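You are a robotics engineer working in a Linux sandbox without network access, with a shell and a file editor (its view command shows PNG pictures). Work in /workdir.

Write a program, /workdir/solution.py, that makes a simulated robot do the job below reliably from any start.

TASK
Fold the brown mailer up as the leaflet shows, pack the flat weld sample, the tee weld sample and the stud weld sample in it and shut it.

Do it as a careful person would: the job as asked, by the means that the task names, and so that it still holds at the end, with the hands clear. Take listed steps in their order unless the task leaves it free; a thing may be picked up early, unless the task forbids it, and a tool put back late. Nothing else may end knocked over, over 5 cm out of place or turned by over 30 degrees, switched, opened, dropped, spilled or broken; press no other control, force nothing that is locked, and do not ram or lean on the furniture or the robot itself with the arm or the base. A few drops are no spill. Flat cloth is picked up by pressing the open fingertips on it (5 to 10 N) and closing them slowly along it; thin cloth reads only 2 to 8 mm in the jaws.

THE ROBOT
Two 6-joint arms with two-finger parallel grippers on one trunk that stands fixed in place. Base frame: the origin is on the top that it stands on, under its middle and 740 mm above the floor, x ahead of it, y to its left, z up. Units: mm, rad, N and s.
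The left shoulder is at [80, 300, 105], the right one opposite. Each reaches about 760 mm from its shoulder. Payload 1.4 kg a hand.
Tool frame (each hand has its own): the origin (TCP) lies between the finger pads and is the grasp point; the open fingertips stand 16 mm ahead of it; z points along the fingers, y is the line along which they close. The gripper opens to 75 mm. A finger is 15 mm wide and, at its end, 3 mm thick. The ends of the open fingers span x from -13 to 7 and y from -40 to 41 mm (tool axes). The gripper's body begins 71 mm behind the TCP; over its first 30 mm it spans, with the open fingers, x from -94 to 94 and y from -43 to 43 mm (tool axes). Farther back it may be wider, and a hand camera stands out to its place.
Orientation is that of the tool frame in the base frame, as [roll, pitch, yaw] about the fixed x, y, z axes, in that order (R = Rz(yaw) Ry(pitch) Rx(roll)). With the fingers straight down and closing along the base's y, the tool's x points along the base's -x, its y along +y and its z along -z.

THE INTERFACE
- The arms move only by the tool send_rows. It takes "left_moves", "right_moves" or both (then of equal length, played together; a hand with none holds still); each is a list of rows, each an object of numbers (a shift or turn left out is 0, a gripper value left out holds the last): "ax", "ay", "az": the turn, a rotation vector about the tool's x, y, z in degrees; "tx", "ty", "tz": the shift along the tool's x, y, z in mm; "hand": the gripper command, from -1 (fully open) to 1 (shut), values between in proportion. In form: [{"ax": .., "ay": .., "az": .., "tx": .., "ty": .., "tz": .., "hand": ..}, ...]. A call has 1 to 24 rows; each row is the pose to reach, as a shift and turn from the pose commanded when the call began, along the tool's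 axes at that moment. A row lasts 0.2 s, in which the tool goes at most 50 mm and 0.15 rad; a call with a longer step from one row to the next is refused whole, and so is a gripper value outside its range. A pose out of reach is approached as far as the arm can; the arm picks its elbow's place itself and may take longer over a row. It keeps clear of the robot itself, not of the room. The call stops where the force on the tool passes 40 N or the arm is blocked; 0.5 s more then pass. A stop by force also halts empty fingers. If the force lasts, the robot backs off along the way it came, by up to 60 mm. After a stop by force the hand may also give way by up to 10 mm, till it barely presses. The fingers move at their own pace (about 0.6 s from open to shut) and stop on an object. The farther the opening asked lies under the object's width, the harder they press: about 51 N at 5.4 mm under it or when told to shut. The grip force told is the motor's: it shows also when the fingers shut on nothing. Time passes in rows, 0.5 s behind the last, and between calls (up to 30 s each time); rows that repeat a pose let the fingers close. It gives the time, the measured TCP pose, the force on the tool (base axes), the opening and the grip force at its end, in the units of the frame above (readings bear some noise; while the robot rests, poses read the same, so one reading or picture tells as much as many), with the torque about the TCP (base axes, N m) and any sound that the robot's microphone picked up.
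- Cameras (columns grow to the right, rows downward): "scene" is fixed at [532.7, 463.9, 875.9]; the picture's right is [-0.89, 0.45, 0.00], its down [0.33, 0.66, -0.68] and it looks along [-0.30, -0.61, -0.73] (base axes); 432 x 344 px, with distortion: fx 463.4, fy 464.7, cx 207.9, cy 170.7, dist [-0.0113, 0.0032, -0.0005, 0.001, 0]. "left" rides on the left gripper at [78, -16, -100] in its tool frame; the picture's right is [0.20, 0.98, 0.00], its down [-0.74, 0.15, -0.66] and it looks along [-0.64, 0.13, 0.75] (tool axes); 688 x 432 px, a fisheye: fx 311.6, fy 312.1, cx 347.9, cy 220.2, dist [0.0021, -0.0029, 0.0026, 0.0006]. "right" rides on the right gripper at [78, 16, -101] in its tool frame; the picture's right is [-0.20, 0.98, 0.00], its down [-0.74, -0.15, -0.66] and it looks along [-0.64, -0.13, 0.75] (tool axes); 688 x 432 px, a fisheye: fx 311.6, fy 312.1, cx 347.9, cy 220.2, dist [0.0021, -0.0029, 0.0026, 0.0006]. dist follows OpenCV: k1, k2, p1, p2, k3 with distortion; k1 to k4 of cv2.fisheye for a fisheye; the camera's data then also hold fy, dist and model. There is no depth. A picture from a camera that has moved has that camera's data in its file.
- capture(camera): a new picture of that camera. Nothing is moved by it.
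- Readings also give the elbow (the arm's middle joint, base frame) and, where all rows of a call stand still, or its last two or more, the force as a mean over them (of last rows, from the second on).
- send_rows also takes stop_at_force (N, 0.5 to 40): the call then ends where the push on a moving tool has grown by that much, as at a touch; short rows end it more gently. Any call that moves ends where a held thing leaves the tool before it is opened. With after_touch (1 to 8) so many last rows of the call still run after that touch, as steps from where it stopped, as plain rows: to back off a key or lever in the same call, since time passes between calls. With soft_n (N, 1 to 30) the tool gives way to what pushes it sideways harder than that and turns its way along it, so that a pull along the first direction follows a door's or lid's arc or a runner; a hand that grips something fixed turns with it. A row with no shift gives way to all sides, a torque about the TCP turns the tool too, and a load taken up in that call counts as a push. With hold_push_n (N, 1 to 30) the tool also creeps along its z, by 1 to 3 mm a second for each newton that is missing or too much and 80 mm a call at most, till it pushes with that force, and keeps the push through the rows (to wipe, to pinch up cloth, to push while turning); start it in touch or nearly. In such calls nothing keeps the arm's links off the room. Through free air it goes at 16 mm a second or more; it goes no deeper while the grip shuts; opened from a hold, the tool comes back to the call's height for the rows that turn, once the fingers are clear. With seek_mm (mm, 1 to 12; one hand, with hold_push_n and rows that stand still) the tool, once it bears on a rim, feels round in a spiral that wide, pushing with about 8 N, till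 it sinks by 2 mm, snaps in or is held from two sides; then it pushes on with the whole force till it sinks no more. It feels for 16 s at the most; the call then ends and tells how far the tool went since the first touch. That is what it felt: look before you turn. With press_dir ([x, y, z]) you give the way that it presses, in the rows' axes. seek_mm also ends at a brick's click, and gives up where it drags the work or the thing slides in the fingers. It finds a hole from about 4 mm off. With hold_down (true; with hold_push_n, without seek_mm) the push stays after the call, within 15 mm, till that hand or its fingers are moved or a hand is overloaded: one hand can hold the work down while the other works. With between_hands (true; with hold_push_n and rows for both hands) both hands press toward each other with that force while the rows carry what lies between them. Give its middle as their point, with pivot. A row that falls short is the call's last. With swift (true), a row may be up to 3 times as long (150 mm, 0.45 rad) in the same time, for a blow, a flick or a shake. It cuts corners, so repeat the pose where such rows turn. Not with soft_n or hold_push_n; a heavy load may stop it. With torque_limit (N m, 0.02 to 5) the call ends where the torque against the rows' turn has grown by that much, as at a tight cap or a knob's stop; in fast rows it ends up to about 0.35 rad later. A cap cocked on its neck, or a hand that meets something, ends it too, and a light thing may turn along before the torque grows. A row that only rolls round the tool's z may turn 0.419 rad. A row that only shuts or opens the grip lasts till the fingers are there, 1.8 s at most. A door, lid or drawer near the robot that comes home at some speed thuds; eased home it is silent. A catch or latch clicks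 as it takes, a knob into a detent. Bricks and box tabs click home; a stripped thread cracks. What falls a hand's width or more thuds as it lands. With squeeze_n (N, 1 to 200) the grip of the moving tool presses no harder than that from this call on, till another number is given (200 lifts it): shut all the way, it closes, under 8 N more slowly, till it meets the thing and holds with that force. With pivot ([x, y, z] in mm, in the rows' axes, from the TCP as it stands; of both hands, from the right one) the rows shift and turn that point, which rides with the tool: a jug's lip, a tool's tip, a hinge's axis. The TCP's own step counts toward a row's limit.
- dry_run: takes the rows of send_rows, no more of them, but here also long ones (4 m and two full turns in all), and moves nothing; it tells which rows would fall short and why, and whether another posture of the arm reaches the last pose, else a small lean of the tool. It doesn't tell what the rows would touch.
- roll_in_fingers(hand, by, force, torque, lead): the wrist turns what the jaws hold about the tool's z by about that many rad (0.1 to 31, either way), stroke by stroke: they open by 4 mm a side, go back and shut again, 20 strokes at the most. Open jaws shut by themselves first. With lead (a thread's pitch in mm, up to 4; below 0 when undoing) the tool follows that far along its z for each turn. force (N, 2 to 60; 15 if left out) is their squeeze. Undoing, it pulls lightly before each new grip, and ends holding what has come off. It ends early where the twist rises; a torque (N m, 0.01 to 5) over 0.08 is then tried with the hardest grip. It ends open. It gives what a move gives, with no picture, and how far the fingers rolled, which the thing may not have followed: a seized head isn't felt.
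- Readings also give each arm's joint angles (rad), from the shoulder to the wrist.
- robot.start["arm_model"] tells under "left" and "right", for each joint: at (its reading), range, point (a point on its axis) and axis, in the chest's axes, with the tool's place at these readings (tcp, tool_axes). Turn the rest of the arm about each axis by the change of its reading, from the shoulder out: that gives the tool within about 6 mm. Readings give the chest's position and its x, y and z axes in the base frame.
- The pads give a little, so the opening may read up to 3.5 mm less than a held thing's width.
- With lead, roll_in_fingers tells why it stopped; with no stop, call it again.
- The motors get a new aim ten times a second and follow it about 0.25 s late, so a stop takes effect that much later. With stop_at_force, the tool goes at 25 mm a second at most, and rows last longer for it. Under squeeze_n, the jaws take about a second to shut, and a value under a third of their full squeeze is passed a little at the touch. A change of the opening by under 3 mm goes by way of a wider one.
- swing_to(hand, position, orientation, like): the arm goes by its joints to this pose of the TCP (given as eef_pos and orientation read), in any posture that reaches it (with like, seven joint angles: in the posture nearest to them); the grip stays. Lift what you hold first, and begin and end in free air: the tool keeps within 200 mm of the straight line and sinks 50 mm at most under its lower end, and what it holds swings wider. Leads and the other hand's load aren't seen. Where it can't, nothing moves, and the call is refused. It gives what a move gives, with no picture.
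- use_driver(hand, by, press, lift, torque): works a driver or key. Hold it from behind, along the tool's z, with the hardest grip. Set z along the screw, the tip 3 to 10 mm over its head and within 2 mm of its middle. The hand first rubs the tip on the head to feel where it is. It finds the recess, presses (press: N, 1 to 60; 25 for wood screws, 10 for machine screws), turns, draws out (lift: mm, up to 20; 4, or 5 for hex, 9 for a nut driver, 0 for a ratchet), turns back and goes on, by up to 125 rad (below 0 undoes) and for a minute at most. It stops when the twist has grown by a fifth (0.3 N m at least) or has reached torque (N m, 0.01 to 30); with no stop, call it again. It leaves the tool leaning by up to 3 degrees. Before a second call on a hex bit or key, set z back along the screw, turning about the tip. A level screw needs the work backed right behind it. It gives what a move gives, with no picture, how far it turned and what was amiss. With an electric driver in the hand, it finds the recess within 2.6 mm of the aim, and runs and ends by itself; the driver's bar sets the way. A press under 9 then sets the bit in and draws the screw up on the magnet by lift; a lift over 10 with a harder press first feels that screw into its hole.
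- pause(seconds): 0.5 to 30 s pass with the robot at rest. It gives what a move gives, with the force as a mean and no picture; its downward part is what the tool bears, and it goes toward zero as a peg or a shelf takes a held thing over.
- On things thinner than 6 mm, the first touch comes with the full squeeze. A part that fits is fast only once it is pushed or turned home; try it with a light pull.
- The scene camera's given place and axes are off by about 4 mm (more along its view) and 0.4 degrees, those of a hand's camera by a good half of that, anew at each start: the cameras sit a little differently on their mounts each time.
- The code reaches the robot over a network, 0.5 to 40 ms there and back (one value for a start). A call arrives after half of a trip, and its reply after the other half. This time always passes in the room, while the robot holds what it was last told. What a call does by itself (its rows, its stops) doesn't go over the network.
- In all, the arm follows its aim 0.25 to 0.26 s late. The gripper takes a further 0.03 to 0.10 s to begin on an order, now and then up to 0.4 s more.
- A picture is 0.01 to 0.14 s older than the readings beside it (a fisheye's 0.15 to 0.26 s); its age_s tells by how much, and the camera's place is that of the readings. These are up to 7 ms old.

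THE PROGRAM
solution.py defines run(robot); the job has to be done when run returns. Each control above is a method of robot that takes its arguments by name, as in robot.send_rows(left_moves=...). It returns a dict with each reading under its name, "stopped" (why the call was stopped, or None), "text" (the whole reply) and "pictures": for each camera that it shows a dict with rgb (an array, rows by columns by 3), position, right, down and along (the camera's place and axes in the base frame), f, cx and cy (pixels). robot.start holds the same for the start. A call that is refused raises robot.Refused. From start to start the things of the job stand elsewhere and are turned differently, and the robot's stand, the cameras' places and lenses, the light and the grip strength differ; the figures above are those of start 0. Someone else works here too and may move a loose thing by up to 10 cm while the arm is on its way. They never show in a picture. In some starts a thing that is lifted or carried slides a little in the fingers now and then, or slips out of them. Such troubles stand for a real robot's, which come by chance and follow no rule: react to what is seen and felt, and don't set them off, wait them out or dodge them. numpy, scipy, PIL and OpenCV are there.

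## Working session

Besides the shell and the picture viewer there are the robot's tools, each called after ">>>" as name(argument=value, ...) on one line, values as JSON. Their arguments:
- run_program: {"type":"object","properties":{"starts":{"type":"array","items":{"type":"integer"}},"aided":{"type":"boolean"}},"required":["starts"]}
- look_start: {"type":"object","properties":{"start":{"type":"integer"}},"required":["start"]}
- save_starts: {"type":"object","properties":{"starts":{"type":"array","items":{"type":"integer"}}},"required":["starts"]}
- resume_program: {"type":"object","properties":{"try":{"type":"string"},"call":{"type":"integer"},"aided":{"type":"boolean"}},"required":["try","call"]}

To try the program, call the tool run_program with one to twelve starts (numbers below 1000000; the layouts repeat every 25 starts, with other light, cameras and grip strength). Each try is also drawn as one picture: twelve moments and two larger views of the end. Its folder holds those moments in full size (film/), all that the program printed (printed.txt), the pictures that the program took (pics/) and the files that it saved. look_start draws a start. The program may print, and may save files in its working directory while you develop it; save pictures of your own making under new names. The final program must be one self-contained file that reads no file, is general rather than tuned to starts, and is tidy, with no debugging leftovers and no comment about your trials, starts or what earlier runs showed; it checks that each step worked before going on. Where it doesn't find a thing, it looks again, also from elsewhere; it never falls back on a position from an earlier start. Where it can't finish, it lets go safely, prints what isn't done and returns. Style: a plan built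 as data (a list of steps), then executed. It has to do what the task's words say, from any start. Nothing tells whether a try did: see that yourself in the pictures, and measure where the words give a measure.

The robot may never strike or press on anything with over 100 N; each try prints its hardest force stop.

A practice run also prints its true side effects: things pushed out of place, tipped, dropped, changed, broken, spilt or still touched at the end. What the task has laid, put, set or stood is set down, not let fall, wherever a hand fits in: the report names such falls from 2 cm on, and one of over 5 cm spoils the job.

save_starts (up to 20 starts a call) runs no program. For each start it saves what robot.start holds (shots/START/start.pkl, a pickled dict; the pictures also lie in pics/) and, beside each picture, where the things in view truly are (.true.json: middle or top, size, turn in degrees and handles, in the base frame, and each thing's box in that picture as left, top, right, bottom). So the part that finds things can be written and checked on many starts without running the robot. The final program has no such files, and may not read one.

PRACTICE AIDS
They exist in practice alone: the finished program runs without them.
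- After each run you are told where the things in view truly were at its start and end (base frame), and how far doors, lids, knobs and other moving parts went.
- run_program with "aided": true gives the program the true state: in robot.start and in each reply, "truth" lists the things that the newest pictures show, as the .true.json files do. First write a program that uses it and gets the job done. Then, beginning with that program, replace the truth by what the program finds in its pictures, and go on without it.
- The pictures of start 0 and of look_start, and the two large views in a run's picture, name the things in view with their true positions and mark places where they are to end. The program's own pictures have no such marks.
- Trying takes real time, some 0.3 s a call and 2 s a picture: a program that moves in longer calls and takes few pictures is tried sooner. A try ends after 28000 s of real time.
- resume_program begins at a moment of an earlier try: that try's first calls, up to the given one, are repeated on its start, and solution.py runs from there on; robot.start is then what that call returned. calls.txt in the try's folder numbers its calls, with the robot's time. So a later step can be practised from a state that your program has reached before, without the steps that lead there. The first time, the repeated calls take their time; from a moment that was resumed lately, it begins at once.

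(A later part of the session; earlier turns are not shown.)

```bash
cd /workdir && cat src/g_job.py
```

```text
# ---------------------------------------------------------------- folding

# Places (x, y, turn) at which both arms reach the mailer for each part of the work.
FOR_FLAPS, FOR_FIRST_SIDE, FOR_SECOND_SIDE = (270, 0, 90), (268, -20, 232), (268, -30, 303)
FOR_PACKING, FOR_TUCK, FOR_LID = (268, 0, 270), (264, -170, 270), (240, 0, 290)
# The lid after it has been let go: sprung open, shut, or ajar with the tuck flap inside.
LID_CASES = [{"lid": lid, "tuck": tuck, "back": back} for lid, tuck, back in (
    ((44, 5.5), (77, 3.9), (87, 2.5)), ((89, 2), (88, 2), (90, 1)), ((70, 3), (98, 2), (90, 1)))]
# (how far the arm is swung outward, how far the hand is turned outward)
LOOKOUTS = (0, 90), (0, -90), (45, 70), (80, 0), (-45, -70), (60, -45), (0, 0), (-45, 45), (-80, 0)
# name: (creases, length, how far inside the crease the card is pinned, where along it that may be, the hand's lean)
FLAPS = {"front": (["front"], 61, 11, (25, -25, 50, -50), 0)}
for side, sign in (("+", 1), ("-", -1)):
    FLAPS |= {"back ear" + side: (["back ear" + side], 48, 12, (-5 * sign, -sign), 0),
              "inner" + side: (["top" + side, "inner" + side], 59.3, 2, [32 * sign], -16 * sign)}


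def astride(crease, at, tilt, width, inside):
    """The inner fingertip on the parent panel by a crease, the jaws spanning the flap, tilted over it."""
    return crease @ shift(-inside, at, CARD / 2) @ fold(tilt) @ pose((width / 2, 0, 0), -UP, ALONG)


def clasp(crease, at, angle, radius):
    """The jaws about a flap, pointing at its crease."""
    return crease @ shift(0, at, 0) @ fold(angle) @ pose((radius, 0, 0), (-1, 0, 0), ALONG)


def path(here, goal):
    """Frames on the way from one place on the table to another."""
    way = np.r_[np.subtract(goal, here)[:2], wrap(goal[2] - here[2])]
    return [planar(*(here + way * part)) for part in np.linspace(0, 1, 7)]


def on_ridge(mailer, side, outer, top, inner, tilt):
    """The closed fingertips flat on the crease above a side's inner wall, the hand tilted outward."""
    sign = int(side + "1")
    wall = mailer.but({"outer" + side: outer, "top" + side: top, "inner" + side: inner}).flap("inner" + side)
    out, _, up = (mailer.crease("outer" + side) @ fold(-tilt) @ turn((1, 0, 0), 5 * sign))[:3, :3].T
    return pose(apply(wall, (6.5, -8 * sign, -CARD / 2)) + 5.5 * out, -up, -out)


def over_side(mailer, side, outer, bend, depth=34):
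    """The jaws over a side whose two walls are bent against each other, leaning clear of the lid; and their opening."""
    wall = mailer.but({"outer" + side: outer, "top" + side: bend / 2, "inner" + side: bend / 2}).flap("inner" + side)
    tilt = 90 - max(bend, 90) / 2
    out, _, up = (mailer.crease("outer" + side) @ fold(-tilt))[:3, :3].T
    finger, width = apply(wall, (depth, (depth / 2 - 23) * int(side + "1"), -CARD / 2)), 9 + 2 * depth * sind(tilt)
    return pose(finger + out * width / 2, -up, -mailer.frame[:3, 1]) @ turn(ALONG, -33), width


def curl(crease, angle, radius, lean, facing, behind):
    """One fingertip pushes a flap round, the other is some way behind its parent panel; and the jaws' opening."""
    x, _, z = apply(fold(angle), (radius, 0, -CARD / 2))
    pad = z - np.clip((90 - angle) / 10, 0, 3)
    width = max(pad, 10) + CARD + behind
    point = (x + 5.5 * abs(sind(lean)), 0, pad - width / 2)
    return crease @ pose(point, (-cosd(lean), sind(lean), 0), facing * np.sign(lean) * ALONG), width


def on_lid(mailer, sign, back, lid, slant, radius, width, behind=0):
    """The rear fingertip on the lid's back, which it meets at a slant, the hand leaning aside; and the jaws' opening."""
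    frame = mailer.but({"back": back, "lid": lid}).flap("lid") @ shift(radius, 0, -CARD / 2) @ fold(-slant)
    return frame @ pose((2.7, -20 * sign, width / 2 - behind), (-cosd(30), sign * sind(30), 0), sign * ALONG), width


def over_lid(mailer, sign, back, lid, slant, tuck=121):
    """The jaws astride the lid's front crease, the front fingertip holding the tuck flap at an angle."""
    reach, behind = 33 - slant / 9, np.interp(tuck, (95, 112), (15, 0))
    up, _, front = apply(fold(slant + tuck), (reach, 0, -CARD / 2)) - apply(fold(slant), (0, 0, -CARD / 2))
    drop = -up / cosd(slant)
    return on_lid(mailer, sign, back, lid, slant, LID - drop, front + drop * sind(slant) + behind, behind)


class Job:
    def __init__(self, robot):
        self.rig = Rig(robot)
        self.eyes = Eyes(self.rig)
        self.eyes.state[PART["place"]] = 300, 0, 0
        self.lookouts = [(hand, bearing * out, roll * out) for bearing, roll in LOOKOUTS
                         for hand, out in zip(HANDS, (1, -1))]
        self.picked_at = None

    @property
    def mailer(self):
        return self.eyes.mailer

    def see(self, hand):
        """Looks at the mailer from where a hand stands, else from farther back and with the fixed camera."""
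        rig, eyes, here = self.rig, self.eyes, self.rig.arms[hand].goal
        if eyes.look(hand):
            return
        rig.move(hand, [here @ shift(z=-45)], push=rig.push[hand], rest=1)
        eyes.disturb(8, 4)
        eyes.loosen([name for name, angle in self.mailer.angles.items() if angle > 10 or name == "lid"], 4.1)
        if not (eyes.look(hand) or eyes.look("scene") and eyes.look(hand)):
            raise Trouble("the mailer isn't where it was")

    def approach(self, hand, where, width=None, blind=False, **options):
        """Goes to a pose near the mailer and looks, until the pose that follows from the look is at hand."""
        rig = self.rig
        for _ in range(3):
            rig.travel(hand, where(), width, **options)
            (self.eyes.look if blind else self.see)(hand)
            mm, degrees = apart(rig.arms[hand].goal, where())
            if mm < 25 and degrees < 12:
                return
        rig.travel(hand, where(), width, **options)

    def look_around(self):
        """Takes the hands to one place after another from which they see the table. Yields the hand each time."""
        rig = self.rig
        for _ in list(self.lookouts):
            hand, bearing, roll = self.lookouts.pop(0)
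            self.lookouts.append((hand, bearing, roll))
            ahead = apply(turn(UP, bearing), AHEAD)
            tip = pose(rig.arms[hand].foot + 260 * ahead + 160 * UP, 0.2 * ahead - UP, -apply(turn(UP, roll), ahead))
            if rig.room(hand, [tip], ()) > 8:
                rig.make_way(hand, [tip])
                rig.travel(hand, tip, 6, over=150)
                yield hand

    def find_mailer(self):
        eyes = self.eyes
        for hand in HANDS:
            eyes.see_fingers(View(self.rig.robot.start["pictures"][hand]), hand)
        cameras = chain(["scene"], (camera for hand in self.look_around() for camera in ("scene", hand)))
        if not any(eyes.locate(eyes.take(camera), camera, 480, 180) for camera in cameras):
            raise Trouble("the mailer isn't to be seen")
        eyes.tell_arms()

    def circle(self, hand):
        """Looks at the mailer from one side after another. Yields each time whether it was recognised."""
        rig, foot = self.rig, self.rig.arms[hand].foot
        for roll, tilt, back in ((0, 8, 70), (80, 12, 60), (0, 35, 200), (-80, 12, 60)):
            aim = apply(self.mailer.frame, (0, 40, 0))
            ahead = unit(aim - foot)
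            facing = apply(turn(UP, roll), ahead)
            away = aim - back * facing - foot
            reaches = sorted(range(220, 500, 40), key=lambda reach: abs(reach - np.linalg.norm(away)))
            tips = (pose(foot + unit(away) * reach + 130 * UP, ahead * sind(lean) - UP * cosd(lean), -facing)
                    for reach in reaches for lean in (tilt, tilt + 12))
            tip = next((tip for tip in tips if rig.room(hand, [tip], (), 75) > 12), None)
            if tip is not None:
                rig.make_way(hand, [tip])
                rig.travel(hand, tip, 75, over=120)
                yield self.eyes.look(hand)

    def survey(self, hand):
        """Looks at the mailer from several sides, which shows how far the arm's readings are off."""
        for seen in self.circle(hand):
            if seen:
                self.eyes.note_table()
        if self.eyes.unaimed(hand):
            raise Trouble("the %s hand's camera doesn't show the mailer" % hand)

    def let_go(self, hand):
        """Ends a hand's push and its grip, and draws it back and up."""
        rig, arm = self.rig, self.rig.arms[hand]
        if len(arm.load):
            rig.travel(hand, shift(z=12) @ self.picked_at, over=100)
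            rig.move(hand, [self.picked_at], mm=4, rest=2)
            arm.load = POLE[:0]
        if arm.gripping:
            rig.move(hand, [arm.goal])
            rig.grip(hand, arm.width + 24)
            rig.move(hand, [arm.goal @ shift(z=-55)])
        rig.rise(hand, OVER)
        self.eyes.disturb(2, 1)

    def recover(self, creases):
        """Lets go and looks at the mailer anew, taking little for granted about these creases."""
        for hand in sorted(HANDS, key=lambda hand: self.rig.push[hand].any()):
            self.let_go(hand)
        self.eyes.disturb(8, 4)
        self.eyes.loosen(creases, 18)
        self.eyes.look("scene")
        for hand in HANDS:
            any(self.circle(hand))

    def stand_clear(self):
        """Takes both hands away from the work."""
        for hand in sorted(HANDS, key=lambda hand: self.rig.push[hand].any()):
            self.let_go(hand)
        for hand, arm in self.rig.arms.items():
            self.rig.travel(hand, arm.aside(10), 75, over=150)

    def drag(self, goal, slack=12):
        """Takes the mailer to a place by its front wall, unless it is there. Gives whether it did."""
        for attempt in range(4):
            here = self.mailer.place
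            way = np.r_[np.subtract(goal, here)[:2], wrap(goal[2] - here[2])]
            if max(np.hypot(*way[:2]), 3 * abs(way[2])) < (max(slack, 24) if attempt else slack):
                return attempt > 0
            hand = self.take_by_front(here + way / 2 if abs(way[2]) > 115 else goal)
            self.rig.grip(hand, 50)
            self.rig.rise(hand, 90)
            self.see(hand)
        raise Trouble("the mailer doesn't follow the hand")

    def take_by_front(self, goal, hands=HANDS, spots=(25, -25, 48, -48)):
        """Grips the front wall and takes the mailer to a place. Gives the hand, which holds on."""
        rig, places = self.rig, path(self.mailer.place, goal)
        holds = {at: clasp(CREASE["front"], at, 90, 38) for at in spots}
        hand, at, flip = rig.choose({at: [place @ hold for place in places] for at, hold in holds.items()}, hands)
        rig.make_way(hand, [place @ holds[at] @ flip for place in places], self.swept(places))
        self.approach(hand, lambda: shift(z=50) @ self.mailer.frame @ holds[at] @ flip, 60)
        places = path(self.mailer.place, goal)
        radius = self.grab(hand, self.mailer.crease("front") @ shift(y=at), flip, self.mailer.angles["front"], 61)
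        if not 1 < rig.arms[hand].width < 4.5:
            raise Trouble("the %s hand has missed the front wall" % hand)
        hold = clasp(CREASE["front"], at, 90, radius) @ flip
        before = rig.arms[hand].tip()
        rig.move(hand, [shift(z=2) @ place @ hold for place in places[1:]] + [places[-1] @ hold], mm=22, degrees=5,
                 rest=1)
        self.eyes.carried(rig.arms[hand].tip() @ inverse(before))
        self.eyes.tell_arms()
        return hand

    def hold_front(self, hand, goal):
        """Takes the mailer to a place by its front wall and holds it down there."""
        self.take_by_front(goal, [hand], [48 * self.rig.arms[hand].side])
        self.rig.move(hand, [self.rig.arms[hand].tip()], push=-14 * UP, rest=1)

    def raise_flap(self, name, wanted, place=None, hands=HANDS):
        """Prises a flat flap up with one hand and creases it, so that it stands by itself."""
        rig, (names, length, inside, spots, lean) = self.rig, FLAPS[name]
        ends, hand = (151, 143, 132, 120) if wanted > 32 else (90,), None

        def bent():
            return sum(self.mailer.angles[n] for n in names)

        for attempt in range(8):
            if bent() > wanted:
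                return
            if place and self.drag(place, 22) or not hand:
                crease = self.mailer.crease(name)
                ways = {(at, end): [tip @ turn(ALONG, lean) for tip in (
                    astride(crease, at, -3, 75, inside), astride(crease, at, 46, 55, inside),
                    clasp(crease, at, 90, length - 20), clasp(crease, at, end, length - 20))]
                    for end in ends if end > wanted + 55 for at in spots}
                hand, (at, end), flip = rig.choose(ways, hands, names)
                rig.make_way(hand, [tip @ flip for tip in ways[at, end]])
                flip = turn(ALONG, lean) @ flip
                self.approach(hand, lambda: shift(z=70) @ astride(self.mailer.crease(name), at, 0, 75, 10) @ flip, 75)
            crease = self.mailer.but(dict.fromkeys(names, 0)).crease(name) @ shift(y=at)
            if bent() < 32:
                guess = self.prise(hand, crease, flip, bent(), length, inside)
                self.eyes.loosen(names[:-1], 3)
            else:
                guess = self.overfold(hand, crease, flip, bent(), length, end)
            self.eyes.expect(name, guess, 8 if guess < 60 else 14)
            if name == "front" and guess > 70:
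                for ear in ("front ear+", "front ear-"):
                    self.eyes.expect(ear, -12, 5)
            self.eyes.disturb(5, 1.5)
            rig.move(hand, [shift(z=45 + 0.5 * guess) @ astride(crease, 0, 0, 75, 5) @ flip], 75)
            self.see(hand)
        raise Trouble("the %s doesn't stay up" % name)

    def prise(self, hand, crease, flip, angle, length, inside):
        """One finger pins the card by the crease and the other lifts the flap's edge. Gives the likely set."""
        rig, arm, down = self.rig, self.rig.arms[hand], -19 * UP
        reach = length * cosd(angle)
        inside = min(inside, 69.5 - reach)
        opening = min(75, reach + inside + 7)

        def at(tilt, width):
            return astride(crease, 0, tilt, width, inside) @ flip

        rig.move(hand, [shift(z=10 + length * sind(angle)) @ at(-3, opening)], opening, rest=1)
        rig.settle(hand)
        rig.move(hand, [shift(z=3) @ at(-3, opening)], mm=8)
        rig.move(hand, [at(-3, opening)], push=down, mm=4, rest=1)
        shut = reach - 18
        rig.grip(hand, shut, 14 if angle < 12 else 10)
        for tilt in (20, 33, 46) if angle < 12 else (25, 46):
            rig.move(hand, [at(tilt, arm.width)], push=down, degrees=3)
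            if arm.width < shut + 4:
                break
        else:
            rig.wait(6)
        rig.move(hand, [arm.goal], push=0.4 * down)
        widths = np.linspace(arm.width, 75, int((75 - arm.width) / 4) + 2)[1:]
        rig.move(hand, [at(tilt, width) for width in widths], widths, push=0.4 * down, rest=1, squeeze_n=200)
        rig.move(hand, [shift(z=15) @ at(tilt, 75)])
        return 0.6 * (angle + tilt) - 3

    def grab(self, hand, crease, flip, angle, length):
        """Closes the rising jaws on a slanting flap's end, which stands it up. Gives the radius of the grip."""
        rig, arm, angle = self.rig, self.rig.arms[hand], min(angle, 88)

        def at(slant, overlap):
            tip = length * sind(slant) - overlap
            middle = (tip * cosd(slant) / sind(slant) + length * cosd(slant)) / 2
            return crease @ pose((middle, 0, tip), -UP, ALONG) @ flip

        height = max(4, length * sind(angle) - 22)
        slants = np.linspace(angle, 90, 60)
        spans = 2.5 + (length * sind(slants) - height) * cosd(slants) / sind(slants)
        overlap = length * sind(angle) - height
        rig.move(hand, [shift(z=overlap + 8) @ at(angle, overlap), at(angle, overlap)],
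                 np.clip(spans[0] + 24, 42, 75), rest=1)
        width = rig.grip(hand, max(0, spans[0] - 9), 9)
        slant = slants[np.abs(spans - width).argmin()]
        overlap = min(26, length * sind(slant) - height)
        widths = np.linspace(max(width, 3), 3, int(width / 3.5) + 2)[1:]
        tips = [at(np.degrees(np.arctan2(overlap, width - 3)), overlap) for width in widths]
        rig.move(hand, tips, np.maximum(widths - 5, 0), mm=8, squeeze_n=16)
        for _ in range(3):
            if not 3.4 < rig.grip(hand, 0) < 12:
                break
            rig.move(hand, [shift(z=3) @ arm.goal], rest=1)
            overlap -= 3
        return length - overlap

    def overfold(self, hand, crease, flip, angle, length, end):
        """Folds a flap far over between the jaws and holds it till its crease has set. Gives the likely set."""
        rig = self.rig
        radius = self.grab(hand, crease, flip, angle, length)
        caught = 1.2 < rig.arms[hand].width < 3.9
        if caught:
            arc = [clasp(crease, 0, a, radius) @ flip for a in np.linspace(90, end, 5)]
            rig.move(hand, arc[1:], degrees=5.1)
            rig.wait(14)
            rig.move(hand, arc[-2::-1], degrees=7.7)
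        rig.grip(hand, 50)
        rig.rise(hand, length + 15)
        return 0.58 * end if caught else angle + 5

    def pin(self, hand, side):
        """Holds the mailer down with a hand's closed fingertips on a flat side."""
        rig, out = self.rig, int(side + "1") * AHEAD
        spot = pose(128 * out + (0, 20, CARD + 2), -UP * cosd(28) - out * sind(28), out)
        rig.rise(other(hand), OVER)
        rig.make_way(hand, [self.mailer.frame @ spot])
        self.approach(hand, lambda: shift(z=90) @ self.mailer.frame @ spot, 0)
        rig.move(hand, [shift(z=14) @ self.mailer.frame @ spot], rest=1)
        rig.settle(hand)
        rig.move(hand, [shift(z=3) @ self.mailer.frame @ spot], mm=8)
        rig.move(hand, [self.mailer.frame @ spot], push=-22 * UP, mm=4, rest=1)

    def take_hold(self, hand, hold, width, name, thickness=CARD, **options):
        """Comes in along the fingers and grips a panel, at a pose that is worked out anew after a look."""
        rig = self.rig
        rig.make_way(hand, [hold()])
        self.approach(hand, lambda: hold() @ shift(z=-60), width, **options)
        rig.move(hand, [hold() @ shift(z=-32)], rest=1)
        rig.settle(hand)
        rig.move(hand, [hold()], mm=16, rest=1)
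        if not -2 < rig.grip(hand, 0) - thickness < 3:
            raise Trouble("the %s hand has missed the %s" % (hand, name))

    def ear_hold(self, wall, side, lean, facing, angles):
        """The jaws about an ear, leaning away from its wall."""
        mailer = self.mailer.but(angles)
        ear, up = mailer.flap(wall + " ear" + side), mailer.flap(wall)[:3, 0]
        out = ear[:3, 0]
        point = ear[:3, 3] + (27 * out if wall == "back" else 31 * out + 9 * up)
        return pose(point, -up * cosd(lean) - out * sind(lean), facing * out)

    def fold_ear(self, hand, side):
        """Grips a front ear from above and turns it in far enough to stay square to its wall."""
        rig, name = self.rig, "front ear" + side

        def hold(angle=None):
            return self.ear_hold("front", side, 22, 1, {name: max(0, self.mailer.angles[name]) if angle is None else angle})

        if self.mailer.angles[name] > 76:
            return
        self.drag(FOR_FLAPS, 20)
        self.pin(other(hand), OPPOSITE[side])
        self.take_hold(hand, hold, 50, name)
        rig.move(hand, [hold(angle) for angle in np.linspace(max(0, self.mailer.angles[name]), 153, 10)[1:]], degrees=7.7)
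        rig.wait(14)
        rig.move(hand, [hold(angle) for angle in np.linspace(153, 92, 5)[1:]], degrees=7.7, rest=1)
        rig.grip(hand, 24)
        self.eyes.expect(name, 88, 12)
        self.eyes.loosen(["front"], 2)
        rig.rise(hand, 110)
        self.let_go(other(hand))
        self.see(hand)
        if self.mailer.angles[name] < 76:
            raise Trouble("the %s doesn't stay in" % name)

    def bear_down(self, hand, side, tip, force):
        """Holds the mailer down by a grip at one side, with a twist that keeps the other side on the table."""
        twisted = turn(self.mailer.frame[:3, 1], -3 * int(side + "1"), tip[:3, 3]) @ tip
        self.rig.move(hand, [twisted], push=-force * UP, rest=1)

    def hold_back(self, hand, side):
        """Stands the back wall up by an ear and holds the mailer down with it."""
        rig, name = self.rig, "back ear" + side

        def hold(*angles):
            return self.ear_hold("back", side, 45, 1, dict(zip(("back", name), angles)))

        rig.make_way(hand, [hold(angle, 88) for angle in (0, 45, 90)])
        self.take_hold(hand, hold, 40, name)
        rig.move(hand, [hold(angle, 88) for angle in np.linspace(self.mailer.angles["back"], 90, 8)[1:]], push=-6 * UP,
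                 degrees=5)
        self.bear_down(hand, side, hold(90, 76), 16)
        self.eyes.expect("back", 89, 3)
        self.eyes.expect(name, 77, 3)
        self.eyes.disturb(4, 3)
        self.eyes.tell_arms()

    def side_at(self, side, outer, inner):
        """The inner wall's frame, for the outer wall's angle and the fold between the two."""
        return self.mailer.but({"outer" + side: outer, "top" + side: 0, "inner" + side: inner}).flap("inner" + side)

    def hoist(self, hand, side):
        """Grips a side's raised edge and stands the outer wall against the ears."""
        rig, name, at = self.rig, "inner" + side, -10 * int(side + "1")
        flip = turn(UP, 180 * (side == "+")) @ turn(ALONG, -28)
        names, length = FLAPS[name][:2]
        self.approach(hand, lambda: shift(z=80) @ astride(self.mailer.crease("top" + side), at, 0, 75, 0) @ flip, 75)
        rig.settle(hand)
        angle = sum(self.mailer.angles[n] for n in names)
        crease = self.mailer.but(dict.fromkeys(names, 0)).crease(name) @ shift(y=at)
        grip = clasp(np.eye(4), at, 0, self.grab(hand, crease, flip, angle, length)) @ flip
        if not 1.2 < rig.arms[hand].width < 3.9:
            raise Trouble("the %s hand has missed the side" % hand)
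        rig.move(hand, [self.side_at(side, a, 90 - 1.08 * a) @ grip for a in (15, 30, 50, 65, 78)],
                 push=-2 * crease[:3, 0], mm=12)
        rig.wait(6)
        rig.move(hand, [self.side_at(side, a, 90 - 1.08 * a) @ grip for a in (63, 48)], mm=15)
        self.eyes.expect("outer" + side, 43)
        self.eyes.expect(name, 36, 7)
        self.eyes.disturb(2, 2)
        rig.grip(hand, 50)
        rig.move(hand, [rig.arms[hand].goal @ shift(z=-50)])

    def press_ridge(self, hand, side):
        """Pushes a side upright with the closed fingertips and bears down on it, which folds its narrow top."""
        rig, mailer = self.rig, self.mailer
        out = mailer.crease("outer" + side)[:3, 0]
        outer, top, inner = (mailer.angles[name + side] for name in ("outer", "top", "inner"))
        rig.travel(hand, shift(*(22 * out)) @ on_ridge(mailer, side, outer, top, inner, 38), 0, over=135)
        rig.settle(hand)
        rig.move(hand, [on_ridge(mailer, side, a, top, inner, 38) for a in np.linspace(outer, 90, 5)], mm=10, rest=1)
        rig.settle(hand)
        for top, tilt, down, inward in ((2, 30, 6, 2), (7, 24, 12, 5), (25, 20, 16, 7), (45, 16, 16, 7),
                                        (65, 12, 14, 5), (85, 9, 14, 3)):
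            tip = on_ridge(mailer, side, 90, top, 90 - tilt - top, tilt)
            rig.move(hand, [tip], push=-inward * out - down * UP, degrees=4, rest=1)
        rig.wait(8)
        rig.move(hand, [shift(z=10) @ tip, shift(*(30 * out + 60 * UP)) @ tip])
        self.eyes.expect("outer" + side, 52, 5)
        self.eyes.loosen(["back ear" + side, "front ear" + side], 3)
        self.eyes.expect_either({"top" + side: (44, 6)}, {"top" + side: (8, 5)})
        self.eyes.loosen(["inner" + side], 5)
        self.eyes.disturb(2, 1)

    def roll_in(self, hand, side):
        """Closes the jaws over a side, which rolls its inner wall in, and lets them slide down till its tab clicks."""
        rig, mailer, arm = self.rig, self.mailer, self.rig.arms[hand]
        out = mailer.crease("outer" + side)[:3, 0]
        outer, bend = mailer.angles["outer" + side], mailer.angles["top" + side] + mailer.angles["inner" + side]

        def close(bends, depths):
            ways = [over_side(mailer, side, 90, *values) for values in np.broadcast(bends, depths)]
            rig.move(hand, *zip(*ways), mm=10, rest=1)

        lifting = [over_side(mailer, side, *angles) for angles in np.linspace((outer, bend), (89, 92), 3)]
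        rig.travel(hand, shift(*(12 * out + 15 * UP)) @ lifting[0][0], lifting[0][1], over=135)
        rig.settle(hand)
        rig.move(hand, *zip(*lifting), mm=10, rest=1)
        close((100, 110, 120), (35, 41, 47))
        depth = 50
        for _ in range(3):
            close([134], depth)
            rig.settle(hand)
            close((143, 151, 158, 165, 171, 176, 180), depth)
            if rig.grip(hand, 0) > 14:
                depth = 55
                continue
            rig.wait(4)
            rig.move(hand, [shift(z=-2) @ arm.tip()], push=15 * unit(arm.goal[:3, 2] - 2.3 * UP), rest=1)
            rig.grip(hand, arm.width - 0.1)
            rig.move(hand, [arm.tip()])
            if "click" in rig.sounds:
                break
            close([174], depth)
        close((172, 150, 130), (50, 45, 34))
        rig.move(hand, [arm.goal @ shift(z=-65)])
        rolled = {"outer" + side: (90, 1), "top" + side: (79, 2), "inner" + side: (101, 2)}
        sprung = {"outer" + side: (52, 4.1), "top" + side: (48, 4.1), "inner" + side: (52, 8)}
        self.eyes.expect_either(*[rolled] if "click" in rig.sounds else [sprung, rolled])
        for wall in ("back", "front"):
            self.eyes.expect(wall + " ear" + side, 90, 2)
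        self.eyes.disturb(3, 2)

    def pinch_side(self, hand, side, depth):
        """Grips a rolled side from above."""
        self.take_hold(hand, lambda: over_side(self.mailer, side, 90, 180, depth)[0], 34, "side", 3 * CARD, over=110)

    def hold_side(self, hand, side, goal):
        """Takes the mailer to a place by a rolled side and holds it down there."""
        rig, arm = self.rig, self.rig.arms[hand]
        self.pinch_side(hand, side, 42)
        places = path(self.mailer.place, goal)
        hold = inverse(places[0]) @ arm.goal
        rig.make_way(hand, [place @ hold for place in places], self.swept(places))
        before = arm.tip()
        rig.move(hand, [shift(z=1.5) @ place @ hold for place in places], mm=22, degrees=5, rest=1)
        self.eyes.carried(arm.tip() @ inverse(before), 3, 1.5)
        self.eyes.tell_arms()
        self.bear_down(hand, side, places[-1] @ hold, 14)

    def seat(self, hand, side):
        """Bears down on a rolled side with the closed fingertips, so that its tab goes into the slot."""
        rig, out = self.rig, int(side + "1") * AHEAD
        spot = pose(82 * out + (0, -8, 63), 0.03 * out - UP, -out)
        rig.make_way(hand, [self.mailer.frame @ spot])
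        rig.travel(hand, shift(z=20) @ self.mailer.frame @ spot, 0, over=110)
        rig.settle(hand)
        rig.move(hand, [shift(z=4) @ self.mailer.frame @ spot], mm=8)
        for force in (10, 18, 26):
            rig.move(hand, [self.mailer.frame @ spot], push=-force * UP, mm=2, rest=2)
        rig.rise(hand, 100)
        for name, angle in (("top", 88), ("inner", 92)):
            self.eyes.expect(name + side, angle, 2)

    def rolled(self, side):
        return self.mailer.angles["outer" + side] > 84 and self.mailer.angles["inner" + side] > 85

    def fold_side(self, hand, side):
        """Stands a side up against the ears, rolls its inner wall in and presses it down till its tab clicks."""
        rig, holder = self.rig, other(hand)
        rig.sounds.clear()
        if self.rolled(OPPOSITE[side]):
            self.hold_side(holder, OPPOSITE[side], FOR_SECOND_SIDE)
        elif not self.rolled(side):
            self.drag(FOR_FIRST_SIDE)
            self.hold_back(holder, OPPOSITE[side])
        for _ in range(10):
            outer, top = self.mailer.angles["outer" + side], self.mailer.angles["top" + side]
            if self.rolled(side):
                self.seat(hand, side)
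                if "click" in rig.sounds:
                    break
            try:
                if self.rolled(side):
                    self.pinch_side(hand, side, 50)
                    self.let_go(hand)
                else:
                    (self.hoist if outer < 30 else self.press_ridge if top < 28 else self.roll_in)(hand, side)
                self.see(hand)
            except Trouble as trouble:
                print("Working at a side: %s." % trouble)
                self.let_go(hand)
        if not self.rolled(side):
            raise Trouble("the side doesn't stay rolled in")
        if "click" not in rig.sounds:
            print("The %s hand heard no click from its side's tab." % hand)
        self.let_go(holder)
        self.eyes.expect("back", 83, 3)
        self.see(hand)

    def swept(self, places):
        """The points that the mailer's tall parts pass, as spheres."""
        tall = apply(inverse(self.mailer.frame), [point for point in outline(self.mailer) if point[2] > 40])[::4]
        return np.vstack([np.c_[apply(place, tall), np.zeros(len(tall))] for place in places])
```

>>> run_program(starts=[0,1,3,5,7,9,11,12,17,24], aided=true)

```text
start 0: the program ran to its end; ended at 1532 s after 899 calls; force stops 0; side effects: none; picture: runs/062_start0/film.png
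truly, at the start (base frame, mm): brown mailer middle [191.0, -166.0, 2.0], turned 71.0 degrees; flat weld sample middle [189.0, 89.0, 9.0], turned 157.0 degrees; brown mailer inside top [187.0, -164.0, 3.0], turned 71.0 degrees; tee weld sample middle [8.0, 102.0, 9.0], turned 55.0 degrees; stud weld sample middle [315.0, 6.0, 11.0], turned 55.0 degrees; brown mailer left front ear middle [233.0, -293.0, 2.0], turned to 0.0 degrees (shut 90.0, open 0.0); brown mailer front wall middle [268.0, -192.0, 2.0], turned to 0.0 degrees (shut 90.0, open 0.0); brown mailer right front ear middle [301.0, -90.0, 2.0], turned to 0.0 degrees (shut 90.0, open 0.0); brown mailer left outer wall middle [153.0, -279.0, 2.0], turned to 0.0 degrees (shut 90.0, open 0.0); brown mailer left wall top middle [142.0, -311.0, 2.0], turned to -0.0 degrees (shut 90.0, open 0.0); brown mailer left inner wall middle [132.0, -342.0, 2.0], turned to -0.0 degrees (shut 90.0, open 0.0); brown mailer right outer wall middle [229.0, -53.0, 2.0], turned to -0.0 degrees (shut 90.0, open 0.0); brown mailer right wall top middle [240.0, -21.0, 2.0], turned to -0.0 degrees (shut 90.0, open 0.0); brown mailer right inner wall middle [250.0, 10.0, 2.0], turned to 0.0 degrees (shut 90.0, open 0.0); brown mailer left back ear middle [80.0, -242.0, 2.0], turned to 0.0 degrees (shut 90.0, open 0.0); brown mailer back wall middle [113.0, -140.0, 2.0], turned to -0.0 degrees (shut 90.0, open 0.0)
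truly, at the end (base frame, mm): brown mailer middle [269.0, 2.0, 1.0], turned -89.0 degrees; flat weld sample middle [296.0, -12.0, 12.0], turned -90.0 degrees; brown mailer inside top [273.0, 2.0, 3.0], turned -89.0 degrees; stud weld sample middle [335.0, 323.0, 11.0], turned 94.0 degrees; brown mailer left lid wing middle [329.0, 103.0, 112.0], turned to -0.8 degrees (shut 90.0, open 0.0); brown mailer right lid wing middle [334.0, -96.0, 112.0], turned to -0.2 degrees (shut 90.0, open 0.0); brown mailer left wall top middle [267.0, 87.0, 62.0], turned to 92.2 degrees (shut 90.0, open 0.0); brown mailer right wall top middle [271.0, -83.0, 62.0], turned to 92.6 degrees (shut 90.0, open 0.0); brown mailer left outer wall middle [267.0, 91.0, 32.0], turned to 89.5 degrees (shut 90.0, open 0.0); brown mailer right back ear middle [303.0, -82.0, 33.0], turned to 89.4 degrees (shut 90.0, open 0.0); brown mailer right outer wall middle [271.0, -86.0, 32.0], turned to 89.5 degrees (shut 90.0, open 0.0); brown mailer left inner wall middle [267.0, 83.0, 33.0], turned to 87.1 degrees (shut 90.0, open 0.0); brown mailer left front ear middle [237.0, 86.0, 31.0], turned to 89.4 degrees (shut 90.0, open 0.0); brown mailer right inner wall middle [271.0, -79.0, 32.0], turned to 86.7 degrees (shut 90.0, open 0.0); brown mailer tuck flap middle [339.0, 4.0, 188.0], turned to 0.0 degrees (shut 90.0, open 0.0); brown mailer lid middle [332.0, 4.0, 112.0], turned to -0.1 degrees (shut 90.0, open 0.0)
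truly, parts that move: brown mailer left front ear turns from 90 (shut) to 0 (open) degrees: 0 at the start, -26.3 to 152.8 on the way, 89.4 at the end; brown mailer front wall turns from 90 (shut) to 0 (open) degrees: 0 at the start, 0 to 147.5 on the way, 88.7 at the end; brown mailer right front ear turns from 90 (shut) to 0 (open) degrees: 0 at the start, -26.3 to 152.2 on the way, 89.4 at the end; brown mailer left outer wall turns from 90 (shut) to 0 (open) degrees: 0 at the start, -0.9 to 90.5 on the way, 89.5 at the end; brown mailer left wall top turns from 90 (shut) to 0 (open) degrees: -0 at the start, -3.8 to 94.5 on the way, 92.2 at the end; brown mailer left inner wall turns from 90 (shut) to 0 (open) degrees: -0 at the start, -0 to 107.1 on the way, 87.1 at the end; brown mailer right outer wall turns from 90 (shut) to 0 (open) degrees: -0 at the start, -0.2 to 90.7 on the way, 89.5 at the end; brown mailer right wall top turns from 90 (shut) to 0 (open) degrees: -0 at the start, -2.9 to 92.7 on the way, 92.6 at the end

start 1: the program ran to its end; ended at 1660 s after 937 calls; force stops 0; side effects: none; picture: runs/062_start1/film.png
truly, at the start (base frame, mm): brown mailer middle [223.0, -222.0, 2.0], turned 63.0 degrees; flat weld sample middle [294.0, 95.0, 9.0], turned -63.0 degrees; brown mailer inside top [219.0, -220.0, 3.0], turned 63.0 degrees; tee weld sample middle [208.0, 31.0, 9.0], turned 153.0 degrees; stud weld sample middle [87.0, -75.0, 14.0], turned 94.0 degrees; brown mailer front wall middle [296.0, -258.0, 2.0], turned to -0.0 degrees (shut 90.0, open 0.0); brown mailer right front ear middle [343.0, -162.0, 2.0], turned to -0.0 degrees (shut 90.0, open 0.0); brown mailer left front ear middle [247.0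, -354.0, 2.0], turned to -0.0 degrees (shut 90.0, open 0.0); brown mailer right outer wall middle [276.0, -115.0, 2.0], turned to 0.0 degrees (shut 90.0, open 0.0); brown mailer left outer wall middle [170.0, -328.0, 2.0], turned to -0.0 degrees (shut 90.0, open 0.0); brown mailer right wall top middle [291.0, -85.0, 2.0], turned to -0.0 degrees (shut 90.0, open 0.0); brown mailer left wall top middle [154.0, -359.0, 2.0], turned to -0.0 degrees (shut 90.0, open 0.0); brown mailer right inner wall middle [306.0, -56.0, 2.0], turned to -0.0 degrees (shut 90.0, open 0.0); brown mailer back wall middle [149.0, -185.0, 2.0], turned to -0.0 degrees (shut 90.0, open 0.0); brown mailer left inner wall middle [140.0, -388.0, 2.0], turned to -0.0 degrees (shut 90.0, open 0.0); brown mailer right back ear middle [199.0, -90.0, 2.0], turned to 0.0 degrees (shut 90.0, open 0.0)
truly, at the end (base frame, mm): brown mailer middle [128.0, 33.0, 1.0], turned -82.0 degrees; flat weld sample middle [166.0, 20.0, 12.0], turned 98.0 degrees; brown mailer inside top [132.0, 34.0, 3.0], turned -82.0 degrees; stud weld sample middle [132.0, 50.0, 13.0], turned 85.0 degrees; brown mailer left lid wing middle [133.0, 111.0, 96.0], turned to 92.8 degrees (shut 90.0, open 0.0); brown mailer left back ear middle [148.0, 122.0, 33.0], turned to 89.4 degrees (shut 90.0, open 0.0); brown mailer left wall top middle [116.0, 118.0, 62.0], turned to 89.9 degrees (shut 90.0, open 0.0); brown mailer left outer wall middle [116.0, 121.0, 32.0], turned to 89.5 degrees (shut 90.0, open 0.0); brown mailer lid middle [164.0, 38.0, 107.0], turned to 33.6 degrees (shut 90.0, open 0.0); brown mailer back wall middle [183.0, 41.0, 32.0], turned to 83.5 degrees (shut 90.0, open 0.0); brown mailer right outer wall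 middle [141.0, -54.0, 32.0], turned to 89.5 degrees (shut 90.0, open 0.0); brown mailer right inner wall middle [140.0, -47.0, 33.0], turned to 89.0 degrees (shut 90.0, open 0.0); brown mailer tuck flap middle [115.0, 31.0, 149.0], turned to 66.2 degrees (shut 90.0, open 0.0); brown mailer right front ear middle [111.0, -55.0, 31.0], turned to 89.4 degrees (shut 90.0, open 0.0); brown mailer front wall middle [77.0, 26.0, 32.0], turned to 88.7 degrees (shut 90.0, open 0.0)
truly, parts that move: brown mailer front wall turns from 90 (shut) to 0 (open) degrees: -0 at the start, -0 to 148.4 on the way, 88.7 at the end; brown mailer right front ear turns from 90 (shut) to 0 (open) degrees: -0 at the start, -27.8 to 151.5 on the way, 89.4 at the end; brown mailer left front ear turns from 90 (shut) to 0 (open) degrees: -0 at the start, -27.8 to 153.1 on the way, 89.4 at the end; brown mailer right outer wall turns from 90 (shut) to 0 (open) degrees: 0 at the start, -0.2 to 90.9 on the way, 89.5 at the end; brown mailer left outer wall turns from 90 (shut) to 0 (open) degrees: -0 at the start, -1.5 to 90.5 on the way, 89.5 at the end; brown mailer right wall top turns from 90 (shut) to 0 (open) degrees: -0 at the start, -2.5 to 93.4 on the way, 90.3 at the end; brown mailer left wall top turns from 90 (shut) to 0 (open) degrees: -0 at the start, -2.7 to 94.2 on the way, 89.9 at the end; brown mailer right inner wall turns from 90 (shut) to 0 (open) degrees: -0 at the start, -0 to 106.4 on the way, 89 at the end

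start 3: the program ran to its end; ended at 2600 s after 1518 calls; force stops 8, the hardest at 49 N; side effects: none; picture: runs/062_start3/film.png
truly, at the start (base frame, mm): brown mailer middle [223.0, -50.0, 2.0], turned 75.0 degrees; flat weld sample middle [326.0, 233.0, 9.0], turned 83.0 degrees; brown mailer inside top [219.0, -49.0, 3.0], turned 75.0 degrees; tee weld sample middle [134.0, 122.0, 9.0], turned -169.0 degrees; stud weld sample middle [-3.0, 135.0, 11.0], turned 159.0 degrees; brown mailer left front ear middle [274.0, -174.0, 2.0], turned to -0.0 degrees (shut 90.0, open 0.0); brown mailer right inner wall middle [271.0, 130.0, 2.0], turned to -0.0 degrees (shut 90.0, open 0.0); brown mailer right wall top middle [262.0, 98.0, 2.0], turned to -0.0 degrees (shut 90.0, open 0.0); brown mailer left inner wall middle [176.0, -229.0, 2.0], turned to -0.0 degrees (shut 90.0, open 0.0); brown mailer left wall top middle [184.0, -198.0, 2.0], turned to -0.0 degrees (shut 90.0, open 0.0); brown mailer left outer wall middle [193.0, -165.0, 2.0], turned to -0.0 degrees (shut 90.0, open 0.0); brown mailer front wall middle [302.0, -71.0, 2.0], turned to 0.0 degrees (shut 90.0, open 0.0); brown mailer right front ear middle [328.0, 34.0, 2.0], turned to -0.0 degrees (shut 90.0, open 0.0); brown mailer right outer wall middle [253.0, 65.0, 2.0], turned to -0.0 degrees (shut 90.0, open 0.0); brown mailer right back ear middle [173.0, 75.0, 2.0], turned to 0.0 degrees (shut 90.0, open 0.0); brown mailer left back ear middle [118.0, -133.0, 2.0], turned to 0.0 degrees (shut 90.0, open 0.0)
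truly, at the end (base frame, mm): brown mailer middle [321.0, -70.0, 32.0], turned -132.0 degrees; flat weld sample middle [111.0, 491.0, 9.0], turned -15.0 degrees; brown mailer inside top [324.0, -72.0, 31.0], turned -132.0 degrees; tee weld sample middle [319.0, -395.0, 9.0], turned -22.0 degrees; stud weld sample middle [360.0, 350.0, 11.0], turned 10.0 degrees; brown mailer right lid wing middle [368.0, -245.0, 5.0], turned to -1.0 degrees (shut 90.0, open 0.0); brown mailer right inner wall middle [222.0, -209.0, 58.0], turned to 54.7 degrees (shut 90.0, open 0.0); brown mailer right back ear middle [310.0, -183.0, 27.0], turned to 72.4 degrees (shut 90.0, open 0.0); brown mailer right wall top middle [222.0, -186.0, 37.0], turned to 0.7 degrees (shut 90.0, open 0.0); brown mailer right outer wall middle [243.0, -159.0, 35.0], turned to 5.2 degrees (shut 90.0, open 0.0); brown mailer right front ear middle [258.0, -127.0, 80.0], turned to 90.9 degrees (shut 90.0, open 0.0); brown mailer lid middle [434.0, -171.0, 5.0], turned to -12.3 degrees (shut 90.0, open 0.0); brown mailer tuck flap middle [491.0, -222.0, -1.0], turned to 0.3 degrees (shut 90.0, open 0.0); brown mailer back wall middle [374.0, -118.0, 6.0], turned to 44.1 degrees (shut 90.0, open 0.0); brown mailer front wall middle [300.0, -51.0, 90.0], turned to 78.4 degrees (shut 90.0, open 0.0); brown mailer left lid wing middle [499.0, -100.0, 17.0], turned to 30.7 degrees (shut 90.0, open 0.0)
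truly, parts that move: brown mailer left front ear turns from 90 (shut) to 0 (open) degrees: -0 at the start, -30.9 to 153.2 on the way, 88.4 at the end; brown mailer right inner wall turns from 90 (shut) to 0 (open) degrees: -0 at the start, -0.1 to 101 on the way, 54.7 at the end; brown mailer right wall top turns from 90 (shut) to 0 (open) degrees: -0 at the start, -1 to 3 on the way, 0.7 at the end; brown mailer left inner wall turns from 90 (shut) to 0 (open) degrees: -0 at the start, -0 to 155 on the way, 88.8 at the end; brown mailer left wall top turns from 90 (shut) to 0 (open) degrees: -0 at the start, -79.9 to 81.1 on the way, 4.3 at the end; brown mailer left outer wall turns from 90 (shut) to 0 (open) degrees: -0 at the start, -1.8 to 90.5 on the way, 15.7 at the end; brown mailer front wall turns from 90 (shut) to 0 (open) degrees: 0 at the start, 0 to 149.2 on the way, 78.4 at the end; brown mailer right front ear turns from 90 (shut) to 0 (open) degrees: -0 at the start, -30.9 to 152.2 on the way, 90.9 at the end

start 5: the program ran to its end; ended at 1696 s after 990 calls; force stops 0; side effects: none; picture: runs/062_start5/film.png
truly, at the start (base frame, mm): brown mailer middle [223.0, 132.0, 2.0], turned 87.0 degrees; flat weld sample middle [232.0, 581.0, 9.0], turned -152.0 degrees; brown mailer inside top [219.0, 133.0, 3.0], turned 87.0 degrees; stud weld sample middle [51.0, 667.0, 11.0], turned 157.0 degrees; brown mailer right front ear middle [310.0, 235.0, 2.0], turned to -0.0 degrees (shut 90.0, open 0.0); brown mailer right inner wall middle [234.0, 318.0, 2.0], turned to -0.0 degrees (shut 90.0, open 0.0); brown mailer right wall top middle [232.0, 285.0, 2.0], turned to -0.0 degrees (shut 90.0, open 0.0); brown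 mailer right outer wall middle [230.0, 251.0, 2.0], turned to -0.0 degrees (shut 90.0, open 0.0); brown mailer front wall middle [305.0, 127.0, 2.0], turned to 0.0 degrees (shut 90.0, open 0.0); brown mailer right back ear middle [149.0, 245.0, 2.0], turned to 0.0 degrees (shut 90.0, open 0.0); brown mailer left front ear middle [297.0, 20.0, 2.0], turned to -0.0 degrees (shut 90.0, open 0.0); brown mailer back wall middle [141.0, 137.0, 2.0], turned to -0.0 degrees (shut 90.0, open 0.0); brown mailer left inner wall middle [212.0, -53.0, 2.0], turned to -0.0 degrees (shut 90.0, open 0.0); brown mailer left wall top middle [214.0, -20.0, 2.0], turned to -0.0 degrees (shut 90.0, open 0.0); brown mailer right lid wing middle [67.0, 241.0, 2.0], turned to 0.0 degrees (shut 90.0, open 0.0); brown mailer left outer wall middle [216.0, 14.0, 2.0], turned to -0.0 degrees (shut 90.0, open 0.0)
truly, at the end (base frame, mm): brown mailer middle [267.0, 5.0, 1.0], turned -89.0 degrees; flat weld sample middle [295.0, 11.0, 12.0], turned 91.0 degrees; brown mailer inside top [271.0, 5.0, 3.0], turned -89.0 degrees; tee weld sample middle [251.0, 42.0, 12.0], turned 1.0 degrees; stud weld sample middle [51.0, 667.0, 11.0], turned 157.0 degrees; brown mailer left lid wing middle [329.0, 105.0, 112.0], turned to -0.8 degrees (shut 90.0, open 0.0); brown mailer right lid wing middle [332.0, -94.0, 112.0], turned to -0.2 degrees (shut 90.0, open 0.0); brown mailer left wall top middle [266.0, 90.0, 62.0], turned to 92.5 degrees (shut 90.0, open 0.0); brown mailer right wall top middle [269.0, -81.0, 62.0], turned to 92.6 degrees (shut 90.0, open 0.0); brown mailer left inner wall middle [266.0, 86.0, 32.0], turned to 86.9 degrees (shut 90.0, open 0.0); brown mailer right back ear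 middle [301.0, -80.0, 33.0], turned to 89.4 degrees (shut 90.0, open 0.0); brown mailer right outer wall middle [269.0, -84.0, 32.0], turned to 89.5 degrees (shut 90.0, open 0.0); brown mailer lid middle [330.0, 6.0, 112.0], turned to -0.1 degrees (shut 90.0, open 0.0); brown mailer tuck flap middle [338.0, 6.0, 188.0], turned to 0.0 degrees (shut 90.0, open 0.0); brown mailer back wall middle [322.0, 5.0, 32.0], turned to 84.3 degrees (shut 90.0, open 0.0); brown mailer front wall middle [215.0, 4.0, 32.0], turned to 88.8 degrees (shut 90.0, open 0.0)
truly, parts that move: brown mailer right front ear turns from 90 (shut) to 0 (open) degrees: -0 at the start, -27.8 to 151.8 on the way, 89.4 at the end; brown mailer right inner wall turns from 90 (shut) to 0 (open) degrees: -0 at the start, -0.1 to 107.4 on the way, 86.7 at the end; brown mailer right wall top turns from 90 (shut) to 0 (open) degrees: -0 at the start, -3 to 92.8 on the way, 92.6 at the end; brown mailer right outer wall turns from 90 (shut) to 0 (open) degrees: -0 at the start, -0.2 to 90.8 on the way, 89.5 at the end; brown mailer front wall turns from 90 (shut) to 0 (open) degrees: 0 at the start, 0 to 148.5 on the way, 88.8 at the end; brown mailer right back ear turns from 90 (shut) to 0 (open) degrees: 0 at the start, 0 to 150.3 on the way, 89.4 at the end; brown mailer left front ear turns from 90 (shut) to 0 (open) degrees: -0 at the start, -27.8 to 153.5 on the way, 89.4 at the end; brown mailer back wall turns from 90 (shut) to 0 (open) degrees: -0 at the start, -0.1 to 91.3 on the way, 84.3 at the end

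start 7: the program ran to its end; ended at 1453 s after 849 calls; force stops 0; side effects: none; picture: runs/062_start7/film.png
truly, at the start (base frame, mm): brown mailer middle [179.0, 184.0, 2.0], turned 84.0 degrees; flat weld sample middle [72.0, 652.0, 9.0], turned 50.0 degrees; brown mailer inside top [175.0, 185.0, 3.0], turned 84.0 degrees; tee weld sample middle [169.0, 505.0, 9.0], turned -8.0 degrees; stud weld sample middle [65.0, 526.0, 11.0], turned 175.0 degrees; brown mailer right front ear middle [271.0, 282.0, 2.0], turned to -0.0 degrees (shut 90.0, open 0.0); brown mailer front wall middle [260.0, 175.0, 2.0], turned to 0.0 degrees (shut 90.0, open 0.0); brown mailer right outer wall middle [192.0, 303.0, 2.0], turned to -0.0 degrees (shut 90.0, open 0.0); brown mailer right wall top middle [195.0, 336.0, 2.0], turned to -0.0 degrees (shut 90.0, open 0.0); brown mailer right inner wall middle [199.0, 369.0, 2.0], turned to -0.0 degrees (shut 90.0, open 0.0); brown mailer left front ear middle [247.0, 69.0, 2.0], turned to -0.0 degrees (shut 90.0, open 0.0); brown mailer right back ear middle [110.0, 300.0, 2.0], turned to 0.0 degrees (shut 90.0, open 0.0); brown mailer back wall middle [97.0, 193.0, 2.0], turned to -0.0 degrees (shut 90.0, open 0.0); brown mailer left outer wall middle [166.0, 66.0, 2.0], turned to -0.0 degrees (shut 90.0, open 0.0); brown mailer left wall top middle [162.0, 32.0, 2.0], turned to -0.0 degrees (shut 90.0, open 0.0); brown mailer right lid wing middle [28.0, 301.0, 2.0], turned to 0.0 degrees (shut 90.0, open 0.0)
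truly, at the end (base frame, mm): brown mailer middle [272.0, 2.0, 2.0], turned -89.0 degrees; flat weld sample middle [72.0, 652.0, 9.0], turned 50.0 degrees; brown mailer inside top [276.0, 2.0, 3.0], turned -89.0 degrees; tee weld sample middle [169.0, 505.0, 9.0], turned -8.0 degrees; stud weld sample middle [65.0, 526.0, 11.0], turned 175.0 degrees; brown mailer left lid wing middle [333.0, 102.0, 112.0], turned to -1.0 degrees (shut 90.0, open 0.0); brown mailer right lid wing middle [336.0, -96.0, 112.0], turned to 0.3 degrees (shut 90.0, open 0.0); brown mailer left wall top middle [270.0, 87.0, 62.0], turned to 92.3 degrees (shut 90.0, open 0.0); brown mailer right wall top middle [273.0, -83.0, 62.0], turned to 93.1 degrees (shut 90.0, open 0.0); brown mailer left outer wall middle [270.0, 90.0, 32.0], turned to 89.5 degrees (shut 90.0, open 0.0); brown mailer right back ear middle [305.0, -83.0, 33.0], turned to 89.4 degrees (shut 90.0, open 0.0); brown mailer right outer wall middle [273.0, -87.0, 32.0], turned to 89.5 degrees (shut 90.0, open 0.0); brown mailer left inner wall middle [270.0, 83.0, 33.0], turned to 87.0 degrees (shut 90.0, open 0.0); brown mailer lid middle [334.0, 3.0, 112.0], turned to -0.0 degrees (shut 90.0, open 0.0); brown mailer tuck flap middle [341.0, 3.0, 188.0], turned to -0.0 degrees (shut 90.0, open 0.0); brown mailer back wall middle [326.0, 3.0, 32.0], turned to 84.5 degrees (shut 90.0, open 0.0)
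truly, parts that move: brown mailer right front ear turns from 90 (shut) to 0 (open) degrees: -0 at the start, -27.8 to 152.3 on the way, 89.4 at the end; brown mailer front wall turns from 90 (shut) to 0 (open) degrees: 0 at the start, 0 to 148.1 on the way, 88.9 at the end; brown mailer right outer wall turns from 90 (shut) to 0 (open) degrees: -0 at the start, -0.2 to 90.9 on the way, 89.5 at the end; brown mailer right wall top turns from 90 (shut) to 0 (open) degrees: -0 at the start, -2.5 to 93.2 on the way, 93.1 at the end; brown mailer right inner wall turns from 90 (shut) to 0 (open) degrees: -0 at the start, -0.1 to 107.2 on the way, 86.2 at the end; brown mailer left front ear turns from 90 (shut) to 0 (open) degrees: -0 at the start, -27.8 to 152.9 on the way, 89.4 at the end; brown mailer right back ear turns from 90 (shut) to 0 (open) degrees: 0 at the start, 0 to 151.5 on the way, 89.4 at the end; brown mailer back wall turns from 90 (shut) to 0 (open) degrees: -0 at the start, -0.3 to 92.7 on the way, 84.5 at the end

start 9: the program ran to its end; ended at 1387 s after 866 calls; force stops 1, the hardest at 44 N; side effects: none; picture: runs/062_start9/film.png
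truly, at the start (base frame, mm): brown mailer middle [243.0, -164.0, 2.0], turned -3.0 degrees; flat weld sample middle [37.0, 149.0, 9.0], turned -155.0 degrees; brown mailer inside top [243.0, -160.0, 3.0], turned -3.0 degrees; tee weld sample middle [329.0, 241.0, 9.0], turned 5.0 degrees; stud weld sample middle [361.0, 51.0, 11.0], turned 167.0 degrees; brown mailer right front ear middle [347.0, -249.0, 2.0], turned to -0.0 degrees (shut 90.0, open 0.0); brown mailer right wall top middle [396.0, -171.0, 2.0], turned to -0.0 degrees (shut 90.0, open 0.0); brown mailer right inner wall middle [429.0, -172.0, 2.0], turned to -0.0 degrees (shut 90.0, open 0.0); brown mailer right outer wall middle [362.0, -169.0, 2.0], turned to -0.0 degrees (shut 90.0, open 0.0); brown mailer front wall middle [239.0, -245.0, 2.0], turned to 0.0 degrees (shut 90.0, open 0.0); brown mailer right back ear middle [354.0, -88.0, 2.0], turned to 0.0 degrees (shut 90.0, open 0.0); brown mailer back wall middle [247.0, -82.0, 2.0], turned to -0.0 degrees (shut 90.0, open 0.0); brown mailer tuck flap middle [254.0, 75.0, 2.0], turned to -0.0 degrees (shut 90.0, open 0.0); brown mailer left front ear middle [132.0, -239.0, 2.0], turned to -0.0 degrees (shut 90.0, open 0.0); brown mailer right lid wing middle [350.0, -6.0, 2.0], turned to 0.0 degrees (shut 90.0, open 0.0); brown mailer left outer wall middle [124.0, -158.0, 2.0], turned to -0.0 degrees (shut 90.0, open 0.0)
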